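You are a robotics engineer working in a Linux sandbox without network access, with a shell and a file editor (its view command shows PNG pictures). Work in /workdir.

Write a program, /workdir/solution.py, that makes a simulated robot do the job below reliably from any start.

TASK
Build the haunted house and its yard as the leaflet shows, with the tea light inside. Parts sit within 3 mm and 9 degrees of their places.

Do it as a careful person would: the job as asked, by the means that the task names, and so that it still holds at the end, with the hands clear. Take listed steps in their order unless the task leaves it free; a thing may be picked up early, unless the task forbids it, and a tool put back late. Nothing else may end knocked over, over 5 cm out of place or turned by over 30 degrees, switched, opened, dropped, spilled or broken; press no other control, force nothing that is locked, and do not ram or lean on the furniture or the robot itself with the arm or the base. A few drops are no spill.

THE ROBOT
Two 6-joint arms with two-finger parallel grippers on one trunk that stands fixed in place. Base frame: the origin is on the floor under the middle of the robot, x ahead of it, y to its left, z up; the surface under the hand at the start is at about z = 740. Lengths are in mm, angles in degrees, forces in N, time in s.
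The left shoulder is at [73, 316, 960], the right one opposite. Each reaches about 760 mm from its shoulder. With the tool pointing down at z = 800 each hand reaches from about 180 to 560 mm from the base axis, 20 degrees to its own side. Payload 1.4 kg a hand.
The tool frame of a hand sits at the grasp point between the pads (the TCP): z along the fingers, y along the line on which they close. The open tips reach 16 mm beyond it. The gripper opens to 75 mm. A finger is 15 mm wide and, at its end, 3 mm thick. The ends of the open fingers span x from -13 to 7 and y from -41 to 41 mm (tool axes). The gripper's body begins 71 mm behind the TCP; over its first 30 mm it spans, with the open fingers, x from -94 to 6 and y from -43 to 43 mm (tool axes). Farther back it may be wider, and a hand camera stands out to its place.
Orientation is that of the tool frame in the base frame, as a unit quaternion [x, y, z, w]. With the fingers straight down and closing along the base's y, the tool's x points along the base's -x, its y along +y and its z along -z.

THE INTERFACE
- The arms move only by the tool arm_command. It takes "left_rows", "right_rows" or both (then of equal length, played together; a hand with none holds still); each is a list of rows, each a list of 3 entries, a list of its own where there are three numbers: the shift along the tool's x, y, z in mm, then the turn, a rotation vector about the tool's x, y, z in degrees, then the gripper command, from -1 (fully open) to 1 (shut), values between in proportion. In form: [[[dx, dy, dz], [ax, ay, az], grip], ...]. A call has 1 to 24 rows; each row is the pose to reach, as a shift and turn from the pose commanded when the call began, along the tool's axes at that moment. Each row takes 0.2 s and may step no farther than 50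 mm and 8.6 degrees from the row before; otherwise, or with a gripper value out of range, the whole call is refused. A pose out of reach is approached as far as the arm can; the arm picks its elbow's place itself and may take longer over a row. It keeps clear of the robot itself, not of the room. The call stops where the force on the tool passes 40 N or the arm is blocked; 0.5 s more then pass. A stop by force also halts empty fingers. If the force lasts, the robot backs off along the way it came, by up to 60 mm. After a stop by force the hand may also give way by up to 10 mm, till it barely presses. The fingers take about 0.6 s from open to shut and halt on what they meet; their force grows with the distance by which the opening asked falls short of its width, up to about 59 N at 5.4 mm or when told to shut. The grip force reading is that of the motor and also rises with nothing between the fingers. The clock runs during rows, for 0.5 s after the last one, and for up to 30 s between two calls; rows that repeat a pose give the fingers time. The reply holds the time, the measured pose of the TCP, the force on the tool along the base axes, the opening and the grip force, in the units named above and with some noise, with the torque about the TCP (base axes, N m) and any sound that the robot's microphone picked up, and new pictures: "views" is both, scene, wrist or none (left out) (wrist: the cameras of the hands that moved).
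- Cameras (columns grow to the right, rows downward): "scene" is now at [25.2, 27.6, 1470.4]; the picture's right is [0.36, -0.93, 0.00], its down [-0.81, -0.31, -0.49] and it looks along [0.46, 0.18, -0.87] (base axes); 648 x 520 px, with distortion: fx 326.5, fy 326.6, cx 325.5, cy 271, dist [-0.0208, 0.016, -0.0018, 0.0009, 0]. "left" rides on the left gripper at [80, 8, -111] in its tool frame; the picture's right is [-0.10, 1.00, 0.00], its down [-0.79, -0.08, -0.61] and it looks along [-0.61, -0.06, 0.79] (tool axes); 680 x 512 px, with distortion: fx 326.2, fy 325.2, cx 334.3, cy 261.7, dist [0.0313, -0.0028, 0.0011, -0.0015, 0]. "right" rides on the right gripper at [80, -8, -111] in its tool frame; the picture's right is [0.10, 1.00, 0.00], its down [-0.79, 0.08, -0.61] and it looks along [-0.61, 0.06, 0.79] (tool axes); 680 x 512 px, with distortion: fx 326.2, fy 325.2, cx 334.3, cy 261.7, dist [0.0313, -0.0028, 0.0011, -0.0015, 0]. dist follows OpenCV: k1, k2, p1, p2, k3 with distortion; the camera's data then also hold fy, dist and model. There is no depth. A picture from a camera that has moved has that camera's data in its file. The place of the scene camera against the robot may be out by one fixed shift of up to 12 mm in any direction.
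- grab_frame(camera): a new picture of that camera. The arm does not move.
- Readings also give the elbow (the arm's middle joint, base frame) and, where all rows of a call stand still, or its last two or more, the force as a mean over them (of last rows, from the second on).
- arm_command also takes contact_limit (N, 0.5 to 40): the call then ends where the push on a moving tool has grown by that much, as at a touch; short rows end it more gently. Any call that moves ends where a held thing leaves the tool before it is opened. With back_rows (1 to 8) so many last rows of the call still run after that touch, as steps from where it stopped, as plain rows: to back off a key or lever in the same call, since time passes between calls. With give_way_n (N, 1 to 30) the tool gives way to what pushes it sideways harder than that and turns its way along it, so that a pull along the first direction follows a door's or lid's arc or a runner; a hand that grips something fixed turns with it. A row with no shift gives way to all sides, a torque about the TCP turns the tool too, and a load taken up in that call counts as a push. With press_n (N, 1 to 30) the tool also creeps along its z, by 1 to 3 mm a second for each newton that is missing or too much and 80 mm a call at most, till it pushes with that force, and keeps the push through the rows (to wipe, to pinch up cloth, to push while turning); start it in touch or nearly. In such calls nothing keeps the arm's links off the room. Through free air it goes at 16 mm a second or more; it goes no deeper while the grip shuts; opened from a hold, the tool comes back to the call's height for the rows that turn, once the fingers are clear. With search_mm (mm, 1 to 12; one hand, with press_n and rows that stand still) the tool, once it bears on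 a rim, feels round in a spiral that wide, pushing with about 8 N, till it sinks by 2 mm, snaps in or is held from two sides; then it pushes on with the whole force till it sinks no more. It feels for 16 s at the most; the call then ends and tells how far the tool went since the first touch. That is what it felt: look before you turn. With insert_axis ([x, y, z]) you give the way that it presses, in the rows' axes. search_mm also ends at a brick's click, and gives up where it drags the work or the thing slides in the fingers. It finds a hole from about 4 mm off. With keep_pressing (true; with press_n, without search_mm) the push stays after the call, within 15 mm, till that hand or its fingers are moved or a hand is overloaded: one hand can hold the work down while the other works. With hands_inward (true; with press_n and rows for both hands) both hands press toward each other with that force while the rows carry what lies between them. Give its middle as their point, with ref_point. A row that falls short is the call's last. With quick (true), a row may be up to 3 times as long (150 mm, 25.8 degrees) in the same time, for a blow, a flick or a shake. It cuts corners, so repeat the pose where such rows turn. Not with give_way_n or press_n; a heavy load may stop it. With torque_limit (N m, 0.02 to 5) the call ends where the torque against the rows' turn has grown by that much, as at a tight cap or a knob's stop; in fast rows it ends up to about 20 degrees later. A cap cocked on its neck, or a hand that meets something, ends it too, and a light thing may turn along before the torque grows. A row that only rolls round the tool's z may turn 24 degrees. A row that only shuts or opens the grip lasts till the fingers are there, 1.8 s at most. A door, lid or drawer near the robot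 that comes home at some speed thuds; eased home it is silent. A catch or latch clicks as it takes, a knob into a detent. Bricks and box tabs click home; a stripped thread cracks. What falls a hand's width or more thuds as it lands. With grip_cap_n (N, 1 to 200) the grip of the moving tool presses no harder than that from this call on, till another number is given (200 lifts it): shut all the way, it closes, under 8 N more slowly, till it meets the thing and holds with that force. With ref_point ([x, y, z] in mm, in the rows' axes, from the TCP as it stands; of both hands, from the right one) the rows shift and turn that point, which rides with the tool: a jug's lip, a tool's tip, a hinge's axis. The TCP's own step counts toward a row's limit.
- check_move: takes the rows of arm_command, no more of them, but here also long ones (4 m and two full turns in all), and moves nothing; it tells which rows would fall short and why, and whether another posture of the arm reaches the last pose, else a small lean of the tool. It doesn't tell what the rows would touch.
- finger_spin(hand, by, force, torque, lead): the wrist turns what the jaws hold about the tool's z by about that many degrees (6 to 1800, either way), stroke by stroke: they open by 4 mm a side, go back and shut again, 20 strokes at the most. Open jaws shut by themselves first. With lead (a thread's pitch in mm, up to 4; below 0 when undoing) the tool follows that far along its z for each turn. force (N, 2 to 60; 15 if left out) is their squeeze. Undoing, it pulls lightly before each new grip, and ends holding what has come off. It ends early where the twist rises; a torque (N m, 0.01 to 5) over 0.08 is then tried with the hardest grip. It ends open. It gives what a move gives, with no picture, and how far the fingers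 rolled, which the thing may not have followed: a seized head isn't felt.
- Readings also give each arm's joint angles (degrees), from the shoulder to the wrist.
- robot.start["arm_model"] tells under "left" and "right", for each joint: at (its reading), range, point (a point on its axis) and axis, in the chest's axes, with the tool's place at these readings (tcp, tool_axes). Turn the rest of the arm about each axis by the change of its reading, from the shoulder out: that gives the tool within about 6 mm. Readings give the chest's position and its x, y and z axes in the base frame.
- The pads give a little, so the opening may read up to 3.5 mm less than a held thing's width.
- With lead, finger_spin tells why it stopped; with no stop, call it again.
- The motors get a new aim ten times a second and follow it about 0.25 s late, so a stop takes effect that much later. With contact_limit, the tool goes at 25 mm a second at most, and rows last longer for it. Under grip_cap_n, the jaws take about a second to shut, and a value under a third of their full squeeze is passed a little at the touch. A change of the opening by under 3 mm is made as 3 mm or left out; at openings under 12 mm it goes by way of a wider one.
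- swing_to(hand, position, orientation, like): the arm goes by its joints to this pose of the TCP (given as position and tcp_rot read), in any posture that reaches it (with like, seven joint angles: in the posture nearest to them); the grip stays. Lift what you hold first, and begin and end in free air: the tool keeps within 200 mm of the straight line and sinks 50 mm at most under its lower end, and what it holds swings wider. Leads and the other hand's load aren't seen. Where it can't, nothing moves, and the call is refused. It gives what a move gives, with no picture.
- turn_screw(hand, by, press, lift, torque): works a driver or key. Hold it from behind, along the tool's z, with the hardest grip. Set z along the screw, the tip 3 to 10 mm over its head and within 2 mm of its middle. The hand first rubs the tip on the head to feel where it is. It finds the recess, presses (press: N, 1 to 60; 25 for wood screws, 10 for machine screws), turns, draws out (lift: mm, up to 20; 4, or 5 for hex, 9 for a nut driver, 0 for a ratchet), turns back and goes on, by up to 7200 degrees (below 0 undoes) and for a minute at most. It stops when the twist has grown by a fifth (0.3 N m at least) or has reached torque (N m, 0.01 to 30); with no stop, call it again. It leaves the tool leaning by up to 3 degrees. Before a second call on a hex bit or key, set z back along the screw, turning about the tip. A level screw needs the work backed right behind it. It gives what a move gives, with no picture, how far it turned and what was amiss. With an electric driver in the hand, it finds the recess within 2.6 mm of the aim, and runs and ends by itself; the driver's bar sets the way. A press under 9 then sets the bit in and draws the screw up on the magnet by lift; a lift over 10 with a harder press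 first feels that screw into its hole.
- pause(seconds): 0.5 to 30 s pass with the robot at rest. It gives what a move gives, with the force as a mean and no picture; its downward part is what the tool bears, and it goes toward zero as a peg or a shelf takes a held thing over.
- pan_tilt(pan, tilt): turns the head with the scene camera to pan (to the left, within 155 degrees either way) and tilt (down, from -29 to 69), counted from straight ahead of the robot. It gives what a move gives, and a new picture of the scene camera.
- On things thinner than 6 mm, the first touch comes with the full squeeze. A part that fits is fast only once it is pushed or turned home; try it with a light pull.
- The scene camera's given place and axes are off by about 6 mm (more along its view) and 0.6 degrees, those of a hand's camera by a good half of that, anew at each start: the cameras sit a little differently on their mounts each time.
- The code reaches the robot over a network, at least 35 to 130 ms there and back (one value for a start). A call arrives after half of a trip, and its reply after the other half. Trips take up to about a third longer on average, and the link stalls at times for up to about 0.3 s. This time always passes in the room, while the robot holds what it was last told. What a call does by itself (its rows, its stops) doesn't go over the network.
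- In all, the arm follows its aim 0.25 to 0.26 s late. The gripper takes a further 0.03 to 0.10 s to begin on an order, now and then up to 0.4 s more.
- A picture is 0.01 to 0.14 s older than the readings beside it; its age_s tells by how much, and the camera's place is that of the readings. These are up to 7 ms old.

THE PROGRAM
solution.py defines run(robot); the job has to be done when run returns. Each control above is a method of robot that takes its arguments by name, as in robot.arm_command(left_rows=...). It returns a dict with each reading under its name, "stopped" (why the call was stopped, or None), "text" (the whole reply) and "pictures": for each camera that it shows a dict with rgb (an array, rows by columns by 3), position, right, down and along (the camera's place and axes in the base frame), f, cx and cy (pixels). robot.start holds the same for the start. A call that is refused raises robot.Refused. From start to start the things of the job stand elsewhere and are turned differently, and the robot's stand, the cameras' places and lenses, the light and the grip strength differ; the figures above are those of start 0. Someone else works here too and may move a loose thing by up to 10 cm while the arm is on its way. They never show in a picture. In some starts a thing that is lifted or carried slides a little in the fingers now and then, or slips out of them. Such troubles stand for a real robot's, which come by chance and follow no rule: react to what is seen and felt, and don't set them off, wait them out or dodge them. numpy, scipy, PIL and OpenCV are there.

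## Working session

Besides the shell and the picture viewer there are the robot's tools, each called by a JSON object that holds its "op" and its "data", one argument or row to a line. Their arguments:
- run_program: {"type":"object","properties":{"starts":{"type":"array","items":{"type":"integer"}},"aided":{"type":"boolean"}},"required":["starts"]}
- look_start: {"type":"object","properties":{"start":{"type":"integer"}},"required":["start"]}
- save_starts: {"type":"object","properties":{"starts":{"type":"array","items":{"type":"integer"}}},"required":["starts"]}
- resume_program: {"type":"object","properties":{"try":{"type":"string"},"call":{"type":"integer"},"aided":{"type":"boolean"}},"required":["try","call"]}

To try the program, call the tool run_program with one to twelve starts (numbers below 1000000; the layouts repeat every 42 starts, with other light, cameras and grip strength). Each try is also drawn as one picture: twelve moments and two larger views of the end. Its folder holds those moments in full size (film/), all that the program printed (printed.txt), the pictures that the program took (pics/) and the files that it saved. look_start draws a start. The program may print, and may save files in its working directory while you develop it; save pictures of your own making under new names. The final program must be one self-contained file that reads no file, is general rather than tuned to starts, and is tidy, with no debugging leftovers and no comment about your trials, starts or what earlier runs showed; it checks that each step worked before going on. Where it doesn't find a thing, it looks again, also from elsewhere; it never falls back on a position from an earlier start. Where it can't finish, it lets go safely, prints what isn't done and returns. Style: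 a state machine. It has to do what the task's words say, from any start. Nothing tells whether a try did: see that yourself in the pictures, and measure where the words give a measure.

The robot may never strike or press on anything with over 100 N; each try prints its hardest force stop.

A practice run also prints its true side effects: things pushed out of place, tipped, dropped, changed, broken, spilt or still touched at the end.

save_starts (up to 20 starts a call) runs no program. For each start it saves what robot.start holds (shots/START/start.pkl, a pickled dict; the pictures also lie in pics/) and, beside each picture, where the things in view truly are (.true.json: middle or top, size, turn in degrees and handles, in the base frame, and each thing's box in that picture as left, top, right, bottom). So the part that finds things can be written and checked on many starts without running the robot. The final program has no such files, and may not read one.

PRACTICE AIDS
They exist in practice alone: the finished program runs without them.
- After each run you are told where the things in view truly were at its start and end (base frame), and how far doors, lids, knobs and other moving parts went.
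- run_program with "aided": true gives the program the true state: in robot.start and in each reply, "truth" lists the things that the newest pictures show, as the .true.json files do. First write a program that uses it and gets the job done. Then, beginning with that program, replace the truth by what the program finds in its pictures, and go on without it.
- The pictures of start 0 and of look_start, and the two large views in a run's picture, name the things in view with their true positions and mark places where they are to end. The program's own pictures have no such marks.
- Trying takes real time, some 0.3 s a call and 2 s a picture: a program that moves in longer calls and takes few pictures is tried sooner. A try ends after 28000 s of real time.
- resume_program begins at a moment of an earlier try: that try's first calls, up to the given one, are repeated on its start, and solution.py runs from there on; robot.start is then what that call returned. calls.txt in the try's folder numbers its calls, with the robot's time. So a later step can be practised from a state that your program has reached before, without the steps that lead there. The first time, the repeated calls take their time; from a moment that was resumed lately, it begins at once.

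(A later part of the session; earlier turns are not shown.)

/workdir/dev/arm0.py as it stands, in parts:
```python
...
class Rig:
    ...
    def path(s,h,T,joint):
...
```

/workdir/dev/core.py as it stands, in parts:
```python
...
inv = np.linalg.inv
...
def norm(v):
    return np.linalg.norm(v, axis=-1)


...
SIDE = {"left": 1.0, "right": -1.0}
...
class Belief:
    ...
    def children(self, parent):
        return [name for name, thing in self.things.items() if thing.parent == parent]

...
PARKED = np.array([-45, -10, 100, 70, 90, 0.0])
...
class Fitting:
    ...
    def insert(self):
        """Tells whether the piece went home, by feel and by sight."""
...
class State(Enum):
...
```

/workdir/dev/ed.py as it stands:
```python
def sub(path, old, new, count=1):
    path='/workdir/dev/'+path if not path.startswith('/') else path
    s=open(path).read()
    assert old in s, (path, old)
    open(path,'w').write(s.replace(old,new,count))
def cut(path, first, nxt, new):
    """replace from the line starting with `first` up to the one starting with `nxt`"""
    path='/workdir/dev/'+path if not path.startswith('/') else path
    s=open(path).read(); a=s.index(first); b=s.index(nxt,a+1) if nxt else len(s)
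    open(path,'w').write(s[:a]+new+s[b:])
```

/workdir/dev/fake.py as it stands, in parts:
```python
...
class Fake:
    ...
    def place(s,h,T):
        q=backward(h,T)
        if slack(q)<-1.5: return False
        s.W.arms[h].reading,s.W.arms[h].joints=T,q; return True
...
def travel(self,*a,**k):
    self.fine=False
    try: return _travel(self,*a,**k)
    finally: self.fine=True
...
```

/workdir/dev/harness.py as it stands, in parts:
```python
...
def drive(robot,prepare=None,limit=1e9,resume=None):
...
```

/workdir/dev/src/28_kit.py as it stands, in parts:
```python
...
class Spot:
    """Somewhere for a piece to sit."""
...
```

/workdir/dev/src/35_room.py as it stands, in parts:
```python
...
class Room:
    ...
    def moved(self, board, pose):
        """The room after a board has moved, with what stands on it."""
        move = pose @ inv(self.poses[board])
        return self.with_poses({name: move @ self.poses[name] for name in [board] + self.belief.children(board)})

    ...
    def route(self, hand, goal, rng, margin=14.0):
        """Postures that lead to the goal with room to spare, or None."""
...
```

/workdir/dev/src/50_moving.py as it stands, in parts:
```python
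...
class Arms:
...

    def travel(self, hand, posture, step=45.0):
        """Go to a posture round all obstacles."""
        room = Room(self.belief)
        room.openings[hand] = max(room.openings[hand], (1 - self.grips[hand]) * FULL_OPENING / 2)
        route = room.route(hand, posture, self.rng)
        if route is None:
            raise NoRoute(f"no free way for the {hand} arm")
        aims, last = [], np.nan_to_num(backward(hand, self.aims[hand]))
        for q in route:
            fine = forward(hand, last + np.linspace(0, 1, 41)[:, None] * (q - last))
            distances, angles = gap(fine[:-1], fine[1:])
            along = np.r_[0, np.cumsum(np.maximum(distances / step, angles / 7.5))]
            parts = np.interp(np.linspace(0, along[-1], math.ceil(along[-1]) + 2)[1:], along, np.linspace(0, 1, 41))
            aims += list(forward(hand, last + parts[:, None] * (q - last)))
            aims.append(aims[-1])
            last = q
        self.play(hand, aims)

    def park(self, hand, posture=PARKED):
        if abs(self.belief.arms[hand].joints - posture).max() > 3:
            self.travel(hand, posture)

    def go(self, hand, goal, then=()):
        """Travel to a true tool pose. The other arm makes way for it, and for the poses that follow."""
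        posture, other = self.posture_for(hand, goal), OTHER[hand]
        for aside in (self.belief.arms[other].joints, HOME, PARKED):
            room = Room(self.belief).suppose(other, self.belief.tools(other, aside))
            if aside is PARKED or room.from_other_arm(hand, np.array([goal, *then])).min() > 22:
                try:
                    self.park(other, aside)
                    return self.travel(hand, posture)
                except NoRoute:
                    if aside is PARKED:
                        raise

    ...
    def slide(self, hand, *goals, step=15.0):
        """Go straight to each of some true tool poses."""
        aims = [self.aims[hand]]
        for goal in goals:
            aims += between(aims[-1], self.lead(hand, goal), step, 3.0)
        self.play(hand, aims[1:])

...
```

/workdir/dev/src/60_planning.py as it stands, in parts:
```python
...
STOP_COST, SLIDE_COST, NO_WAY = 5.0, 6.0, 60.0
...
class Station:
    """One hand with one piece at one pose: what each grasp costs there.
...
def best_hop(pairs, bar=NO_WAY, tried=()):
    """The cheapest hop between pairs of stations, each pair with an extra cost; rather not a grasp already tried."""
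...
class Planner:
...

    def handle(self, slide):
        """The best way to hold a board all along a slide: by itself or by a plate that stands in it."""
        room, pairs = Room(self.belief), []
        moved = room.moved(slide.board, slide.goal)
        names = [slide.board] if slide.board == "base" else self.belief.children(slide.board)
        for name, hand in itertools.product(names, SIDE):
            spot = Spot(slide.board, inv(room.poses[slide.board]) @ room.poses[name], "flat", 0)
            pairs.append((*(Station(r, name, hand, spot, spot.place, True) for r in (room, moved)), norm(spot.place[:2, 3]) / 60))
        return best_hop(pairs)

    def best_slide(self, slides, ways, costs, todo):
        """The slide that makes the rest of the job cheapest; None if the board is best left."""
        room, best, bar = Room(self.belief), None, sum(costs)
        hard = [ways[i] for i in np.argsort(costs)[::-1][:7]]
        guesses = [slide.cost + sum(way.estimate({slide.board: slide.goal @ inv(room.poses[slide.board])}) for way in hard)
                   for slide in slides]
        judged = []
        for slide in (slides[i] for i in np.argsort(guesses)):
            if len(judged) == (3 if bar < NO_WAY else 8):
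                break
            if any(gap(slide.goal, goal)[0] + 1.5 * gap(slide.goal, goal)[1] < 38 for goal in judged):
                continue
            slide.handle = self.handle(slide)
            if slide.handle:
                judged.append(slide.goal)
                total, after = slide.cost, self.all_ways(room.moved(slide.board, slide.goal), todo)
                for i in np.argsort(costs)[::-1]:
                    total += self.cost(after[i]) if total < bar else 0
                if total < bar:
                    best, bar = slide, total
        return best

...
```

```bash
cd /workdir/dev; cat src/70_skills.py harness.py show.py plan.py ed.py build.sh
```

```text
# --------------------------------------------------------------------------
# Skills: taking hold, measuring what is held, fitting it, letting go
# --------------------------------------------------------------------------

IN_FINGERS = np.array([0.7, 0.2, 0.7, 0.3, 0.7, 0.3])  # doubt about a held piece, in the tool's axes
SLIPS = np.array([1.0, 0, 1.0, 0, 1.5, 0])  # how it may slide there
SEATED = [0.3, 0.3, 0.15, 0.6, 0.2, 0.4]
NUDGED = [1.0, 1.0, 0, 0, 0, 0.5]
SOFT_GRIP, FULL_GRIP = 25, 200


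class Dropped(Trouble):
    """The hand has lost what it held."""


class Hand:
    """One hand at work on one thing."""

    def __init__(self, finder, side, name, grasp):
        self.finder, self.belief, self.arms, self.eyes = finder, finder.belief, finder.arms, finder.eyes
        self.side, self.name, self.grasp = side, name, grasp

    def holds(self):
        return self.belief.things[self.name].parent == self.side

    def check_grip(self):
        if abs(self.belief.arms[self.side].opening + 1 - self.grasp.width) > 1.8 + 0.07 * self.grasp.width:
            raise Dropped(f"the {self.name} is not between the fingers")

    def tool_for(self, pose):
        """Where the tool is when the held piece is at this pose."""
        return pose @ inv(self.belief.local(self.name))

    def way_out(self, tool):
        """A straight way or two from a grasp to free air: along the fingers, then up."""
        room, ways = Room(self.belief), []
        opening = (1 - self.arms.grips[self.side]) * FULL_OPENING / 2
        for back, up in itertools.product((0, 20, 40, 60, 85), (0, 25, 50, 80, 110)):
            way = [tool @ shift(z=-back), shift(z=up) @ tool @ shift(z=-back)]
            if back + up > 35 and slack(self.belief.postures(self.side, np.array(way))).min() > 1:
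                passed = np.array(between(tool, way[0], 12) + between(*way, 12))
                free = room.clearance(self.side, passed, opening, alone=True)
                ways.append((math.hypot(back, up) / 8 + 1.2 * up / 50 - min(free[-1], 18) - 5 * min(free.min(), 4), way))
        if not ways:
            raise NoRoute(f"no way to the {self.name}")
        return min(ways, key=lambda entry: entry[0])[1]

    def sight(self):
        """Find the thing, or the board it stands in, in the hand's own picture."""
        picture = self.eyes.take(self.side)
        self.eyes.fingers(picture)
        board = self.belief.things[self.name].parent or self.name
        if board in LOOSE:
            self.finder.boards_in(picture)
        if not self.eyes.find(picture, board, LOOSE_MOVES if board in LOOSE else BOARD_MOVES):
            return False
        if board != self.name:
            self.eyes.find(picture, self.name)
        return True

    def take_hold(self, lean):
        def grip():
            return self.belief.pose(self.name) @ turn(0, lean) @ self.grasp.pose

        self.arms.set_opening(self.side, jaw_gap(self.grasp, True))
        planned = grip()
        corner, start = self.way_out(planned)
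        self.arms.go(self.side, start, [corner, planned])
        if not self.sight():
            raise Missing(self.belief.things[self.name].parent or self.name)
        if gap(planned, grip())[0] > 12:
            raise Trouble(f"the {self.name} has moved")
        self.arms.slide(self.side, grip() @ inv(planned) @ corner, grip())
        self.sight()
        self.arms.settle(self.side, grip(), (2.0, 0.9, 2.0))
        self.arms.jaws(self.side, 0, grip_cap_n=SOFT_GRIP if self.name == "tea light" else FULL_GRIP)
        self.check_grip()

    def attach(self):
        """The pads have centred the piece and set it square between them."""
        off = untwist(inv(self.belief.pose(self.side)) @ self.belief.pose(self.name) @ self.grasp.pose)
        self.belief.put(self.name, self.side, twist(off * (1, 0, 1, 0, 1, 0)) @ inv(self.grasp.pose), [0] * 6)
        self.belief.loosen(self.name, IN_FINGERS, self.grasp.pose)

    def draw_out(self, spot, height):
        """Lift the piece straight out of its joint."""
        up = (self.belief.pose(spot.board) @ spot.place)[:3, 2] if spot.board else np.array([0, 0, 1.0])
        self.arms.slide(self.side, shift(*height * up) @ self.belief.pose(self.side), step=6)
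        self.check_grip()

    def let_go(self):
        self.arms.relax(self.side)
        self.arms.jaws(self.side, jaw_gap(self.grasp, False), grip_cap_n=FULL_GRIP)

    def withdraw(self):
        self.arms.slide(self.side, *self.way_out(self.belief.pose(self.side)), step=12)

    def drag(self, board, goal):
        """Slide a board over the table."""
        here = self.belief.pose(board)
        hold, pull = inv(here) @ self.belief.pose(self.side), unit(goal[:3, 3] - here[:3, 3])
        force = (2.0 if board == "base" else 4.0) * pull + (0, 0, 0.7)
        self.arms.play(self.side, [self.arms.bearing(self.side, pose @ hold, force, pose[:3, 3])
                                   for pose in [here] + between(here, goal, 10, 2.5)])
        self.let_go()
        moved = self.belief.pose(self.side) @ inv(hold)
        self.belief.put(board, None, flat(*moved[:2, 3], TOP, heading(moved)), [2.5, 2.5, 0.1, 0.05, 0.05, 1.5])
        self.withdraw()


class Fitting:
    """A held piece is fitted at a spot, watched by the other hand's camera."""

    def __init__(self, hand, spot, pose, manner):
        self.hand, self.spot, self.pose, self.manner = hand, spot, pose, manner
        self.belief, self.arms, self.eyes = hand.belief, hand.arms, hand.eyes
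        self.side, self.name, self.watcher = hand.side, hand.name, None

    def seat(self):
        """Where the piece is to end; a cross-lap follows the pieces that it goes onto."""
        belief, mouth, offset = self.belief, self.pose @ shift(z=self.spot.stroke), np.zeros(3)
        for mate in self.spot.mates:
            moved = inv(mouth) @ belief.local(mate) @ inv(belief.things[mate].nominal) @ mouth
            offset[:2] += np.clip(moved[:2, 3], -2.5, 2.5) / len(self.spot.mates)
        return belief.pose(self.spot.board) @ self.pose @ shift(*offset)

    def state(self):
        """The piece's offsets and turns from its seat."""
        return untwist(inv(self.seat()) @ self.belief.pose(self.name))

    def tool(self, relative):
        return self.hand.tool_for(self.seat() @ relative)

    def leaning(self, along, across, height, lean=None):
        """A pose at the joint's mouth; `across` counts toward the wall that the edge is drawn against."""
        if not self.manner:
            return shift(z=self.spot.stroke + height)
        edge, draw, full_lean, dip = hooking(self.name, self.spot.joint, self.manner)
        lean, dip = (full_lean, dip) if lean is None else (math.copysign(lean, full_lean), 0)
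        return shift(z=self.spot.stroke) @ leaning(edge, lean, dip, (along * bool(dip), across * draw, height))

    def push(self, relative, force):
        """The command that holds the piece at a pose and has it push with a force, in the seat's axes."""
        seat = self.seat()
        point = apply(seat @ relative, [(0, 0, 0)])[0]
        return self.arms.bearing(self.side, self.tool(relative), seat[:3, :3] @ force, point)

    def arrive(self):
        self.arms.go(self.side, self.tool(self.leaning(-1.5, -2.8, HOVER)), [self.tool(np.eye(4))])
        self.hand.check_grip()

    def post_watcher(self):
        """The other hand goes where it sees the piece's face and the board, clear of all that is to come."""
        other, piece, seated = OTHER[self.side], self.belief.pose(self.name), self.tool(np.eye(4))
        busy = np.array([self.belief.pose(self.side), seated, seated @ shift(z=-60), shift(z=70) @ seated])
        middle = apply(np.array([piece, self.seat()]), SKINS[kind_of(self.name)]).mean((0, 1))
        views = self.eyes.best_views(other, middle, [self.name, self.name, self.spot.board], (160, 360),
                                     facing=None if self.name in LOOSE else piece[:3, 1])
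        self.watcher = None
        for view in views[:8]:
            if Room(self.belief).suppose(other, view).from_other_arm(self.side, busy).min() > 10:
                try:
                    self.arms.travel(other, self.arms.posture_for(other, view))
                    self.watcher = other
                    return
                except NoRoute:
                    continue

    def look(self):
        """Pictures of the piece and its joint; tells by how many cameras the board and the piece were seen."""
        seen = Counter()
        for camera in filter(None, (self.watcher, self.side)):
            picture = self.eyes.take(camera)
            seen["board"] += bool(self.eyes.find(picture, self.spot.board, BOARD_MOVES))
            for mate in self.spot.mates:
                self.eyes.find(picture, mate)
            seen[camera] += bool(self.eyes.find(picture, self.name, 6 * SLIPS, self.hand.grasp.pose))
        return seen

    def measure(self):
        """Make sure of where the piece sits in the fingers and where its joint is."""
        self.belief.loosen(self.name, SLIPS, self.hand.grasp.pose)
        self.belief.loosen(self.spot.board, NUDGED)
        for attempt in range(3):
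            if attempt or self.watcher is None:
                self.post_watcher()
            seen = self.look()
            if seen["board"] and (seen[self.watcher] or seen[self.side] and (attempt or self.name in LOOSE)):
                return
        if not seen["board"]:
            raise Missing(self.spot.board)

    def hover(self, relative, tolerance, point=(0, 0, 0)):
        self.arms.slide(self.side, self.tool(relative))
        self.arms.settle(self.side, self.tool(relative), tolerance, self.belief.local(self.name) @ shift(*point), 3)

    def follow(self, *legs):
        """Go through commands, each reached in its number of rows."""
        aims = [self.arms.aims[self.side]]
        for aim, rows in legs:
            aims += ramp(aims[-1], aim, rows)
        self.arms.play(self.side, aims[1:])
        self.hand.check_grip()

    def wiggle(self, relative, press, sideways):
        """Press, and rub round in a figure of eight."""
        self.follow(*((self.push(relative @ turn(2, 0.9 * math.cos(3 * phase)),
                                 (0.6 * sideways * math.sin(2 * phase), sideways * math.sin(phase), -press)), 1)
                      for phase in np.linspace(0, 2 * math.pi, 13)))

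    def press_home(self, press):
        """Press the piece down where it is, upright; tells whether it is home."""
        for _ in range(2):
            x, y = np.clip(self.state()[:2], -1.5, 1.5)
            self.follow((self.push(shift(x, y), (0, 0, -press)), 3))
            if self.state()[2] < 1.5:
                return True
            self.wiggle(shift(x, y), press + 0.5, 0.6 * press)
        return self.state()[2] < 1.5

    def hook(self):
        """Dip the leading edge into the joint, draw it against the far wall, and right the piece there."""
        edge, draw, _, dip = hooking(self.name, self.spot.joint, self.manner)
        pull = 1.5 if self.spot.joint == "pegs" else 2.0
        landing = self.leaning(-1.5, -2.8, 0)
        self.hover(self.leaning(-1.5, -2.8, 3), (1.3, 1.6, 2.5), edge)
        self.follow((self.arms.lead(self.side, self.tool(landing)), 1), (self.push(landing, (0, 0, -2.5)), 2),
                    (self.push(self.leaning(0, 0.3, -1.2), (0.7 * bool(dip), pull * draw, -2.5)), 4))
        self.follow((self.push(self.leaning(0, 0.3, -3, 3.0), (0, 1.0 * draw, -3.3)), 5))
        for sideways in (1.2, 1.9):
            if self.state()[2] < self.spot.stroke - 3.2 or norm(self.state()[:2]) > 4:
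                break
            self.wiggle(self.leaning(0, 0, -3, 2.0), 3.3, sideways)
        return self.state()[2] < self.spot.stroke - 3.2 and norm(self.state()[:2]) < 4 and self.press_home(2.7)

    def lower(self):
        """Lower the piece in short steps; where it is held up, centre it anew, and then rub it in."""
        stroke, stalls = self.spot.stroke, 0
        press = 1.5 if self.name == "bat" else 3.0
        self.hover(shift(z=stroke + 4), (0.9, 0.7, 2.5))
        while self.state()[2] > 1.5:
            wanted = max(self.state()[2] - 9, -2.0)
            self.arms.slide(self.side, self.tool(shift(z=wanted)), step=5)
            self.hand.check_grip()
            height = self.state()[2]
            if height < max(wanted + 3.5, 1.5):
                continue
            stalls += 1
            if stalls > 5:
                return False
            if height < stroke - 4 and (height < TAB + 1.5 or stalls > 2):
                self.wiggle(shift(z=height), press, 0.3 * press + 0.35 * stalls)
            else:
                self.hover(shift(z=height + 3), 9.0)
                self.belief.loosen(self.spot.board, NUDGED)
                self.look()
                self.hover(shift(z=height + 3), (0.6, 0.6, 2.5))
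        return True

    def set_down(self):
        self.follow((self.arms.lead(self.side, self.tool(np.eye(4))), 3), (self.push(np.eye(4), (0, 0, -2.0)), 2))
        return self.state()[2] < 3

    def insert(self):
        """Tells whether the piece went home, by feel and by sight."""
        if not (self.set_down if self.spot.joint == "flat" else self.hook if self.manner else self.lower)():
            return False
        self.belief.loosen(self.name, SLIPS, self.hand.grasp.pose)
        self.belief.loosen(self.spot.board, NUDGED)
        self.look()
        return self.state()[2] < 3 and norm(self.state()[:2]) < 3

    def back_out(self):
        self.arms.relax(self.side)
        self.hand.draw_out(self.spot, max(self.spot.stroke + 12 - self.state()[2], 4))
        self.arms.slide(self.side, self.tool(self.leaning(-1.5, -2.8, HOVER)))

    def release(self):
        self.hand.let_go()
        self.belief.put(self.name, self.spot.board, self.pose, SEATED)
        self.hand.withdraw()
"""development only: counts calls, logs fits and steps, saves checkpoints"""
import os; os.environ['OMP_NUM_THREADS']='1'; os.environ['OPENBLAS_NUM_THREADS']='1'
from load import *
import traceback, functools, resource
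cv2.setNumThreads(1)
LOG=[None]; NOW=[0.0,0]
def log(*a):
    if LOG[0] is None: LOG[0]=open('log.txt','a',buffering=1)
    print(f'{NOW[0]:6.1f} #{NOW[1]}',*a,file=LOG[0])
core.print=lambda *a:(log('PRINT',*a),print(f'{NOW[0]:.0f}',*a))
def r1(v): return '['+' '.join(f'{x:.1f}' for x in v)+']'
class Counted:
    def __init__(s,robot,n=0): s._r=robot; s.n=n; s.start=robot.start; s.Refused=robot.Refused; s.last=robot.start; s.log=[]; s.seen={}; s.note(robot.start)
    def note(s,r):
        for x in r.get('truth') or []:
            key=(x['name'],*x['centre'],x.get('yaw'),x.get('tilt'))
            if key not in s.seen and NOW[0]>=0: s.seen[key]=1; log('      TRUTH',x['name'],x['centre'],'yaw',x.get('yaw'),'tilt',x.get('tilt'))
    def __getattr__(s,k):
        f=getattr(s._r,k)
        def g(*a,**kw):
            r=f(*a,**kw); s.n+=1; s.last=r; NOW[:]=r.get('t',NOW[0]),s.n; s.note(r)
            s.log.append((s.n,k,kw,{a:b for a,b in r.items() if a not in('pictures','text')}))
            for key in r:
                if 'sound' in key and r[key]: log('      SOUND',r[key])
            return r
        return g
def save(obj,name):
    class P(pickle.Pickler):
        def persistent_id(s,o): return 'robot' if isinstance(o,Counted) else None
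    P(open(name,'wb')).dump(obj)
def restore(name,robot):
    class U(pickle.Unpickler):
        def persistent_load(s,p): return robot
    return U(open(name,'rb')).load()
def wrap(cls,name):
    def deco(g):
        f=getattr(cls,name); setattr(cls,name,lambda self,*a,**k:g(f,self,*a,**k))
    return deco
@wrap(Eyes,'take')
def _(f,self,camera):
    p=f(self,camera); p.n=self.robot.n; p.state=(self.belief.x.copy(),); return p
@wrap(Eyes,'thing')
def _(f,self,picture,name,*a,**k):
    self.label=name
    try: return f(self,picture,name,*a,**k)
    finally: self.label='fingers'
@wrap(Eyes,'match')
def _(f,self,picture,edges,relation,*a,**k):
    T0=relation(self.belief.x); fit=f(self,picture,edges,relation,*a,**k); label=getattr(self,'label','fingers')
    if fit is not None:
        fit.info=(picture,edges,label,untwist(inv(T0)@fit.pose))
        log(f'        ({picture.camera[0]} {label}: sh {fit.share:.2f} am {fit.amount:.0f} su {fit.surprise:.0f} d {r1(fit.info[3])})')
    return fit
@wrap(Eyes,'accept')
def _(f,self,fit):
    if fit is not None:
        picture,edges,label,d=fit.info; n=getattr(picture,'n',NOW[1])
        log(f'      {picture.camera[0]} {label}: {"ok" if fit else "NO"} sh {fit.share:.2f} am {fit.amount:.0f} su {fit.surprise:.0f} d {r1(d)}')
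        picture.marks=getattr(picture,'marks',[])+[(picture.project(apply(fit.pose,edges.points)).astype(np.float32),bool(fit),label)]
        pickle.dump((picture.camera,picture.marks),open(f'fit_{n:04d}.pkl','wb'))
    return f(self,fit)
@wrap(Arms,'play')
def _(f,self,hand,aims,**k):
    try: return f(self,hand,aims,**k)
    finally:
        a=self.belief.arms[hand]; F=JOB[0].fitting; who=sys._getframe(2).f_code.co_name+'<'+sys._getframe(3).f_code.co_name
        extra=''
        if STATE[0] is State.FIT and F.side==hand and F.hand.holds():
            extra='state '+r1(F.state())
            if F.manner:
                edge,draw,_,_=hooking(F.name,F.spot.joint,F.manner); e=apply(inv(F.seat()@shift(z=F.spot.stroke))@self.belief.pose(F.name),[edge])[0]-edge; extra+=' edge '+r1(e*(1,draw,1))
        log(f'    {hand[0]} {who} rows {len(aims)} lag {r1(self.aims[hand][:3,3]-a.reading[:3,3])} w {a.opening:.1f} F {r1(a.force)} {extra}')
@wrap(Finder,'offset')
def _(f,self,picture,name):
    o=f(self,picture,name); log('    offset',name,None if o is None else r1(o)); return o
JOB=[None]; STATE=[None]
def drive(robot,prepare=None,limit=1e9,resume=None):
    R=Counted(robot); state=State.SURVEY
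    if resume: J,state,R.n=restore(resume,R); J.belief.read(robot.start)
    else: J=Job(R)
    JOB[0]=J
    if prepare: state=prepare(J) or state
    try:
        while state is not State.END:
            if state in (State.PLAN,State.ARRANGE,State.CARRY,State.INSPECT): save((J,state,R.n),f'ck_{R.n:04d}.pkl')
            if NOW[0]>limit and state in (State.PLAN,State.RECOVER): state=State.FINISH
            STATE[0]=state; log(state.name,J.current(),f'cpu {time.process_time():.0f}'); new=J.step(state)
            if state in (State.PLAN,State.ARRANGE) and new is State.PICK:
                h=J.hop; log('  hop',h.start.name,h.start.hand,f'grasp {h.index} cost {h.cost:.1f}','to place' if h.end.spot is LEAFLET[h.start.name] else f'to stop {h.end.spot.board} {r1(h.end.spot.place[:2,3])}')
            if state in (State.SURVEY,State.CALIBRATE,State.ARRANGE):
                for n in SEARCHES: T=J.belief.pose(n); log('  at',n,r1(T[:3,3]),f'yaw {heading(T):.1f} tilt {tilt_of(T):.1f}')
            state=new
    except Exception:
        log(traceback.format_exc()); print(traceback.format_exc()[-600:])
    pickle.dump(R.log,open('calls.pkl','wb'))
    log('end rss',resource.getrusage(resource.RUSAGE_SELF).ru_maxrss//1024,'cpu',time.process_time())
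"""show.py RUN_DIR_PREFIX n[:x,y,w] ... : the program's pictures with the fitted edges"""
import sys,cv2,glob,pickle,re,numpy as np
from mont import grid
run=sorted(glob.glob(f'/workdir/runs/{sys.argv[1]}'))[-1]
calls=[l.split() for l in open(run+'/calls.txt')]
pics=sorted(glob.glob(run+'/pics/*.png'))
ims=[]
for a in sys.argv[2:]:
    if '=' in a: continue
    n,*crop=a.split(':'); n=int(n)
    try: cam,marks=pickle.load(open(f'{run}/fit_{n:04d}.pkl','rb'))
    except FileNotFoundError: marks=[]
    f=[p for p in pics if int(p.split('/')[-1].split('_')[0])==n][0]
    im=cv2.imread(f)[...,::-1]
    if crop and crop[0]=='a' or (crop and crop[0][0].isalpha()):
        P=np.concatenate([m[0] for m in marks if crop[0]=='a' or crop[0] in m[2]]); c=(P.min(0)+P.max(0))/2; w=int(max(np.ptp(P[:,0]),np.ptp(P[:,1])*4/3)*1.3+70); x,y=int(c[0]-w/2),int(c[1]-w*3/8)
    elif crop: x,y,w=map(int,crop[0].split(','))
    else: x,y,w=0,0,680
    k=720/w; im=cv2.warpAffine(im,np.array([[k,0,-x*k+(k-1)/2],[0,k,-y*k+(k-1)/2]]),(720,540),flags=cv2.INTER_CUBIC)
    if 'plain=1' not in sys.argv:
      for px,ok,label in marks:
        for u,v in ((px-(x,y))*k+(k-1)/2).round().astype(int):
            if 0<=u<719 and 0<=v<539: im[v:v+2-(k<1.5),u:u+2-(k<1.5)]=(0,255,0) if ok else (255,0,0)
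    cv2.putText(im,str(n),(5,20),0,0.7,(255,255,0),2); ims.append(im)
grid(ims,2 if 1<len(ims)<5 else min(3,len(ims)),scale=1 if len(ims)<5 else 0.72)
"""planning only: pieces are teleported"""
from fake import *
def plan(k,seed=0,show=False):
    R=Fake(k,seed); J=R.job=Job(R); B=J.belief; W=R.W; B.x[:len(W.x)-W.x.size]=B.x[:0]
    for key in B.blocks:
        if isinstance(key,tuple): B.x[B.blocks[key]]=W.x[W.blocks[key]]
    for n in SEARCHES: B.put(n,None,W.pose(n),[1]*6)
    for h in SIDE: B.arms[h].joints=PARKED; B.arms[h].reading=forward(h,PARKED)
    J.finder.fence_in(); P=J.planner; t0=time.process_time(); notes=[]; b0=B.pose('base'); todo=list(J.todo)
    def do(h):
        B.put(h.start.name,h.end.spot.board,h.end.pose,[1]*6); J.spots[h.start.name]=h.end.spot
    def short(n): return ''.join(w[0] for w in n.split()[:-1])+n.split()[-1][:5]
    try:
        for _ in range(8):
            sl=P.arrangement(todo,J.finder.front)
            if sl is None: break
            board,goal,hop=sl.board,sl.goal,sl.handle
            for n in P.swept(sl): do(P.next_hop(n,[],aside=True)); notes.append('aside:'+short(n))
            if P.swept(sl): notes.append('STILL')
            d=goal[:2,3]-B.pose(board)[:2,3]; notes.append(f'{short(board)}({d[0]:.0f},{d[1]:.0f},{heading(inv(B.pose(board))@goal):.0f};{hop.cost:.0f})'); B.put(board,None,goal,[1]*6); P.slid[board]+=1
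    except Trouble as e: notes.append('FAIL '+str(e))
    t1=time.process_time()
    for name in todo:
        for i in range(4):
            try:
                o=P.in_the_way(name); h=P.next_hop(o or name,[],aside=bool(o)); do(h)
            except Trouble as e: notes.append('FAIL:'+short(name)); break
            if h.end.spot is LEAFLET[name]:
                if 4<h.start.grasps[h.index].width and name not in LOOSE: notes.append('E:'+short(name))
                if h.cost>6: notes.append(f'{short(name)}={h.cost:.0f}')
                break
            notes.append(('aside:'+short(o)) if o else f'stop:{short(name)}{h.cost:.0f}')
    print(f'{k:2d} base {b0[0,3]:.0f},{b0[1,3]:.0f},{heading(b0):.0f} front {J.finder.front:.0f} cpu {t1-t0:.0f}+{time.process_time()-t1:.0f}',*notes,flush=True)
    return J
if __name__=='__main__':
    for a in sys.argv[1:]: plan(int(a))
def sub(path, old, new, count=1):
    path='/workdir/dev/'+path if not path.startswith('/') else path
    s=open(path).read()
    assert old in s, (path, old)
    open(path,'w').write(s.replace(old,new,count))
def cut(path, first, nxt, new):
    """replace from the line starting with `first` up to the one starting with `nxt`"""
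    path='/workdir/dev/'+path if not path.startswith('/') else path
    s=open(path).read(); a=s.index(first); b=s.index(nxt,a+1) if nxt else len(s)
    open(path,'w').write(s[:a]+new+s[b:])
#!/bin/bash
# concatenates the sources into core.py
cd /workdir/dev
python - <<'PY'
import glob,re
parts=[open(f).read().strip('\n') for f in sorted(glob.glob('src/*.py'))]
open('core.py','w').write('\n\n\n'.join(parts)+'\n')
PY
```

```bash
cd /workdir/dev; python - <<'E'
from ed import *
cut('src/60_planning.py','    def handle(self, slide):','    def best_slide(','''    def handle(self, slide):
        """The best way to hold a board all along a slide: by itself or by a plate that stands in it."""
        room, best = Room(self.belief), None
        rooms = room, room.moved(slide.board, slide.goal)
        for name in [slide.board] if slide.board == "base" else self.belief.children(slide.board):
            spot = Spot(slide.board, inv(room.poses[slide.board]) @ room.poses[name], "flat", 0)
            pairs = [(*(Station(each, name, hand, spot, spot.place, True) for each in rooms), norm(spot.place[:2, 3]) / 60)
                     for hand in SIDE]
            best = best_hop(pairs, best.cost if best else NO_WAY) or best
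        return best

''')
sub('src/50_moving.py','''        route = room.route(hand, posture, self.rng)
''','''        route = room.route(hand, posture, self.rng) or insist and room.route(hand, posture, self.rng, 4.0)
''')
sub('src/50_moving.py','''    def travel(self, hand, posture, step=45.0):
        """Go to a posture round all obstacles."""''','''    def travel(self, hand, posture, insist=False, step=45.0):
        """Go to a posture round all obstacles; if it insists, also by a narrow way."""''')
sub('src/50_moving.py','''        if route is None:
''','''        if not route:
''')
sub('src/50_moving.py','''            self.travel(hand, posture)

    def go''','''            self.travel(hand, posture, posture is PARKED)

    def go''')
sub('src/50_moving.py','return self.travel(hand, posture)','return self.travel(hand, posture, aside is PARKED)')
E
./build.sh; cat load.py; cat fake.py; (timeout 500 python fake.py 13 2>&1 | tail -20) 
```

```text
import glob, sys, pickle, time
sys.path.insert(0,'/workdir/dev')
from core import *
import core
np.set_printoptions(precision=2,suppress=True,linewidth=170)
from mont import *
def draw(pic,T,edges,im=None,k=2,col=(0,255,0)):
    if im is None: im=cv2.resize(np.uint8(np.clip(pic.rgb,0,255)),None,fx=k,fy=k,interpolation=cv2.INTER_CUBIC)
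    px=pic.project(apply(T,edges.points))
    for (u,v),kn in zip(px,edges.known):
        u,v=int(round((u+.5)*k-.5)),int(round((v+.5)*k-.5))
        if 0<=u<im.shape[1]-1 and 0<=v<im.shape[0]-1: im[v:v+k,u:u+k]=col if kn else (0,200,255)
    return im
def orth(pic,T,x0,x1,y0,y1,res,z=0,tick=10):
    X,Y=np.meshgrid(np.arange(x0,x1+1e-6,res),np.arange(y1,y0-1e-6,-res))
    uv=pic.project(apply(T,np.c_[X.ravel(),Y.ravel(),np.full(X.size,z)])).reshape(X.shape+(2,)).astype(np.float32)
    im=np.uint8(np.clip(cv2.remap(pic.rgb,uv[...,0],uv[...,1],cv2.INTER_CUBIC),0,255))
    if tick:
        for x in range(int(np.ceil(x0/tick))*tick,int(x1)+1,tick): im[::5,min(int(round((x-x0)/res)),im.shape[1]-1)]=(255,0,0) if x==0 else (0,160,255)
        for y in range(int(np.ceil(y0/tick))*tick,int(y1)+1,tick): im[min(int(round((y1-y)/res)),im.shape[0]-1),::5]=(255,0,0) if y==0 else (0,160,255)
    return im
def true_frames(t):
    """rack and base poses from a truth list"""
    by=lambda n:[np.array(x['centre'][:2]) for x in t if x['name']==n]
    out={'base':flat(*t[0]['centre'][:2],752,t[0]['yaw'])}
    names={'left rack':[('left wall',1),('right wall',2),('window gable',3),('door gable',4),('ridge',5),('bat',6),('forked tree',7),('tall tree',8)],
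           'right rack':[('left gravestone',9),('right gravestone',10),('ghost',11),('pumpkin',12),('left fence',13),('right fence',14)]}
    for r,l in names.items():
        a=np.array([complex(*STOCK[n].place[:2,3]) for n,i in l]); b=np.array([complex(*t[i]['centre'][:2]) for n,i in l])
        w=((a-a.mean()).conj()*(b-b.mean())).sum(); w/=abs(w); o=b.mean()-w*a.mean()
        out[r]=flat(o.real,o.imag,752,math.degrees(np.angle(w)))
    x=t[15]; out['roof']=flat(*x['centre'][:2],753,x['yaw'])@shift(-4.9)
    return out
def true_start(k):
    import json
    return json.load(open(f'/workdir/shots/{k}/pics/000_scene.true.json'))['things']
def load_pic(path):
    import json
    from PIL import Image
    d={k:np.array(v) if isinstance(v,list) else v for k,v in json.load(open(path[:-4]+'.json')).items()}
    d['rgb']=np.array(Image.open(path)); return Picture(path[:-4].split('_')[-1],d)
"""offline stand-in for the robot: kinematics only, eyes answer from the truth"""
import os; os.environ['OMP_NUM_THREADS']='1'; os.environ['OPENBLAS_NUM_THREADS']='1'
from load import *
cv2.setNumThreads(1)
class Refused(Exception): pass
class Fake:
    Refused=Refused
    def __init__(s,k,seed=0):
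        s.start=pickle.load(open(f'/workdir/shots/{k}/start.pkl','rb')); s.rng=np.random.default_rng(k+100*seed)
        W=s.W=Belief(); W.read(s.start); W.x=np.sqrt(np.diag(W.P))*np.clip(s.rng.normal(size=len(W.x)),-2,2)
        for h in SIDE: W.x[W.blocks[h,'wobble']]=0
        F,rel=pickle.load(open(f'/workdir/dev/lay/{k}.pkl','rb'))
        if k in (23,40): rel=pickle.load(open('/workdir/dev/lay/0.pkl','rb'))[1]
        for n in BOARDS: W.put(n,None,F[n],[0]*6)
        for n,sp in STOCK.items(): W.put(n,sp.board,sp.place,[0]*6)
        for n in LOOSE:
            T=F['right rack']@rel[n]; W.put(n,None,flat(*T[:2,3],752,heading(T)),[0]*6)
        s.cmd={h:W.arms[h].reading for h in SIDE}; s.t=0; s.calls=0; s.pics=0; s.held={h:None for h in SIDE}; s.job=None; s.hits={}; s.events=[]
    def reply(s):
        r={'stopped':None,'t':s.t}
        for h,a in s.W.arms.items():
            r|={h+'_position':a.reading[:3,3],h+'_tcp_rot':Rotation.from_matrix(a.reading[:3,:3]).as_quat(),h+'_joint angles':np.insert(a.joints,2,0),h+'_grip_width':a.opening,h+'_contact_force':[0,0,0]}
        return r
    def place(s,h,T):
        q=backward(h,T)
        if slack(q)<-1.5: return False
        s.W.arms[h].reading,s.W.arms[h].joints=T,q; return True
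    def arm_command(s,left_rows=None,right_rows=None,**o):
        h,rows=('left',left_rows) if left_rows else ('right',right_rows); W=s.W; c0=s.cmd[h]; a=W.arms[h]; last=c0; extra={}
        assert 1<=len(rows)<=24
        state=s.job.state.name; tools=[]
        for d,w,g in rows:
            T=c0@twist([*d,*w]); dd,aa=gap(last,T); assert dd<=50 and aa<=8.6 and -1<=g<=1,(dd,aa,g); last=T; s.cmd[h]=T
            qc=backward(h,T); q=np.clip(a.joints,qc-STICTION,qc+STICTION)
            if slack(qc)<-1.5 or not s.place(h,forward(h,q)): extra={'reach':'short'}; s.cmd[h]=a.reading; break
            n=s.held[h]; f=s.job.fitting
            if n and state=='FIT':
                seat=W.pose(f.spot.board)@f.pose; e=untwist(inv(seat)@W.pose(n))
                if e[2]<f.spot.stroke-.5:
                    e[2]=max(e[2],f.spot.stroke-1.5 if abs(e[3])>6 else 0); e[:2]=0
                    s.place(h,forward(h,W.posture(h,seat@twist(e)@inv(W.local(n))))) or s.events.append('clamp')
            want=(1-g)*37.5
            if g==1 and not n and a.opening>1:
                H=s.job.hand; e=untwist(inv(W.pose(h))@W.pose(H.name)@H.grasp.pose)
                if H.name=='tea light': e[3:]=0
                if norm(e[:3])<9 and norm(e[3:])<9:
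                    n=s.held[h]=H.name; a.opening=H.grasp.width-.8
                    if state=='ARRANGE' and n!='base': n=s.held[h]=W.things[n].parent
                    W.attach(n,h,[0]*6)
                else: s.events.append(f'missed {H.name} {e}')
            if n and g<1:
                s.held[h]=None; T=W.pose(n)
                if n in BOARDS: W.put(n,None,flat(*T[:2,3],752,heading(T)),[0]*6)
                elif f is not None and state=='FIT':
                    if n=='tea light': W.put(n,f.spot.board,f.pose,[0]*6)
                    else:
                        e=gap(W.pose(f.spot.board)@f.pose,T)
                        if e[0]>4 or e[1]>5: s.events.append(f'released off {n} {e}')
                        W.put(n,f.spot.board,f.pose,[0]*6)
                else: s.events.append(f'let go {n}'); W.attach(n,None,[0]*6)
            if not s.held[h]: a.opening=want
            tools.append(W.pose(h))
        if tools and s.held[h] not in BOARDS:
            R=Room(W); tools=np.array(tools); fine=s.job.arms.fine
            if fine and s.held[h]: R.loads[h]=[]
            if s.held[h] and state=='ARRANGE': R.loads[h]=[]
            skip=[s.held[h]] if s.held[h] else []
            c=R.clearance(h,tools,skip=skip).min()
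            if c<(-0.5 if fine else 1.5):
                pts=apply(tools,R.skin(h,a.opening)).reshape(-1,3); d={n:R.distances(pts,[m for m in R.poses if m!=n]).min() for n in R.poses if n not in skip+R.loads[h]}
                d['arm']=R.from_other_arm(h,tools).min(); who=min(d,key=d.get)
                k=f'{state} {s.job.current()} {h[0]} {"fine" if fine else "travel"} {who if d[who]<c+1 else "?"}'; s.hits[k]=round(min(float(c),s.hits.get(k,9)),1)
        s.t+=0.2*len(rows)+0.6; s.calls+=1
        return s.reply()|extra
    def grab_frame(s,camera): s.t+=.15; s.calls+=1; s.pics+=1; return {'pictures':{camera:s.start['pictures'][camera]}}
    def pan_tilt(s,pan,tilt): s.t+=1.5; return s.grab_frame('scene')
_thing=Eyes.thing; _travel=Arms.travel
def thing(self,picture,name,*a,**k):
    self.label=name
    try: return _thing(self,picture,name,*a,**k)
    finally: self.label=None
def true_in_camera(W,picture,name,T):
    best=None
    if name is None: return inv(W.mount(picture.camera))
    cands=[inv(W.camera(picture))@W.pose(n) for n in (ROOFS if name in ROOFS else [name])]
    best=min(cands,key=lambda C:gap(C,T)[0])
    if name=='tea light':
        best=best@turn(2,heading(inv(best)@T))
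    return best
def match(self,picture,edges,relation,least_share,floor=None):
    T,H,prior=self.belief.predict(relation); self.robot.t+=0.15
    if len(edges)<12 or edges.in_picture(picture,T)[2].sum()<8: return None
    d=untwist(inv(T)@true_in_camera(self.robot.W,picture,getattr(self,'label',None),T))
    _,nn,w=edges.in_picture(picture,T); J=np.einsum('ni,nia->na',nn,pixel_jacobian(picture,edges,T)); info=(J.T*w*0.7/(0.35+w.sum()/300))@J
    if floor is not None: info=info@inv(np.eye(6)+np.diag(np.square(floor))@info)
    cov=inv(info+inv(prior)); est=cov@info@d; su=est@inv(prior)@est; px=np.sqrt(((J@(d-est))**2).mean())
    ok=su<60 and px<1.5
    return Fit(T@twist(est),cov,0.9 if ok else 0.3,w.sum(),su,ok,(relation,H,prior))
def likely(self,picture,name,area,level,yaws,count,apart):
    W=self.robot.W; self.robot.t+=1
    P=[self.belief.camera(picture)@inv(W.camera(picture))@W.pose(n) for n in (ROOFS if name in ROOFS else [name])]
    return [flat(*T[:2,3],level,heading(T)) for T in P]
def travel(self,*a,**k):
    self.fine=False
    try: return _travel(self,*a,**k)
    finally: self.fine=True
Eyes.thing,Eyes.match,Eyes.likely_poses,Arms.travel=thing,match,likely,travel
def simulate(k,seed=0,verbose=False):
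    R=Fake(k,seed); J=R.job=Job(R); state=State.SURVEY; t0=time.process_time(); notes=[]; cpu=Counter()
    while state is not State.END:
        J.state=state; t=time.process_time(); new=J.step(state); cpu[state.name]+=time.process_time()-t
        if state is State.PICK and new is State.CARRY and J.hop.end.spot is not LEAFLET[J.hop.end.name]: notes.append('stop:'+J.hop.end.name)
        if state is State.PICK and new is State.CARRY and J.hop.cost>9: notes.append(f'{J.hop.end.name}:{J.hop.cost:.0f}')
        if verbose and state.name in ('PLAN','ARRANGE','SURVEY','FINISH'): print(f'{R.t:6.0f} {time.process_time()-t0:5.0f} {state.name} {J.current()}',(J.hop.start.hand,round(float(J.hop.cost),1),int(J.hop.index)) if state is State.PLAN and J.hop else '',flush=True)
        state=new
    F=pickle.load(open(f'lay/{k}.pkl','rb'))[0]
    moved={n:untwist(inv(F[n])@R.W.pose(n))[[0,1,5]].round().astype(int).tolist() for n in BOARDS if gap(F[n],R.W.pose(n))[0]>3}
    print(f'== {k}: t {R.t:.0f} cpu {time.process_time()-t0:.0f} calls {R.calls} pics {R.pics} moved {moved} {notes} hits {R.hits} {dict(Counter(R.events))}',{a:round(b) for a,b in cpu.items() if b>3} if verbose else '',flush=True)
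    return R,J
if __name__=='__main__':
    for a in sys.argv[1:]:
        if a!='-v': simulate(int(a),verbose='-v' in sys.argv)
fit: no way to the forked tree
pick: no free way for the left arm
pick: no free way for the left arm
pick: no free way for the left arm
pick: no free way for the left arm
pick: no free way for the left arm
fit: the ghost does not go in
fit: the ghost does not go in
fit: the ghost does not go in
Not done: forked tree, tall tree
== 13: t 989 cpu 118 calls 627 pics 168 moved {} ['stop:pumpkin'] hits {'FIT tea light r fine base': -3.1, 'CARRY pumpkin l travel forked tree': -0.3} {} 
```

```bash
cd /workdir/dev; python - <<'E'
from ed import *
sub('harness.py',"if NOW[0]>limit and state in (State.PLAN,State.RECOVER): state=State.FINISH","if NOW[0]>limit and state in (State.PLAN,State.RECOVER,State.ARRANGE): state=State.FINISH")
E
cat > /workdir/solution.py <<'E'
import sys; sys.path.insert(0,'/workdir/dev')
from harness import *
core.MOST_FITTINGS=3; core.MOST_TROUBLES=3
def run(robot):
    k=int(os.getcwd().split('start')[-1])
    def prepare(J):
        if k in (46,48,55,3): J.todo=J.todo[9:]
    drive(robot,prepare,380)
E
free -m; nohup python plan.py $(seq 0 41) > /workdir/tmp/plan.txt 2>&1 &
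```

```text
               total        used        free      shared  buff/cache   available
Mem:            3984         339        3537          13         328        3645
Swap:              0           0           0
```

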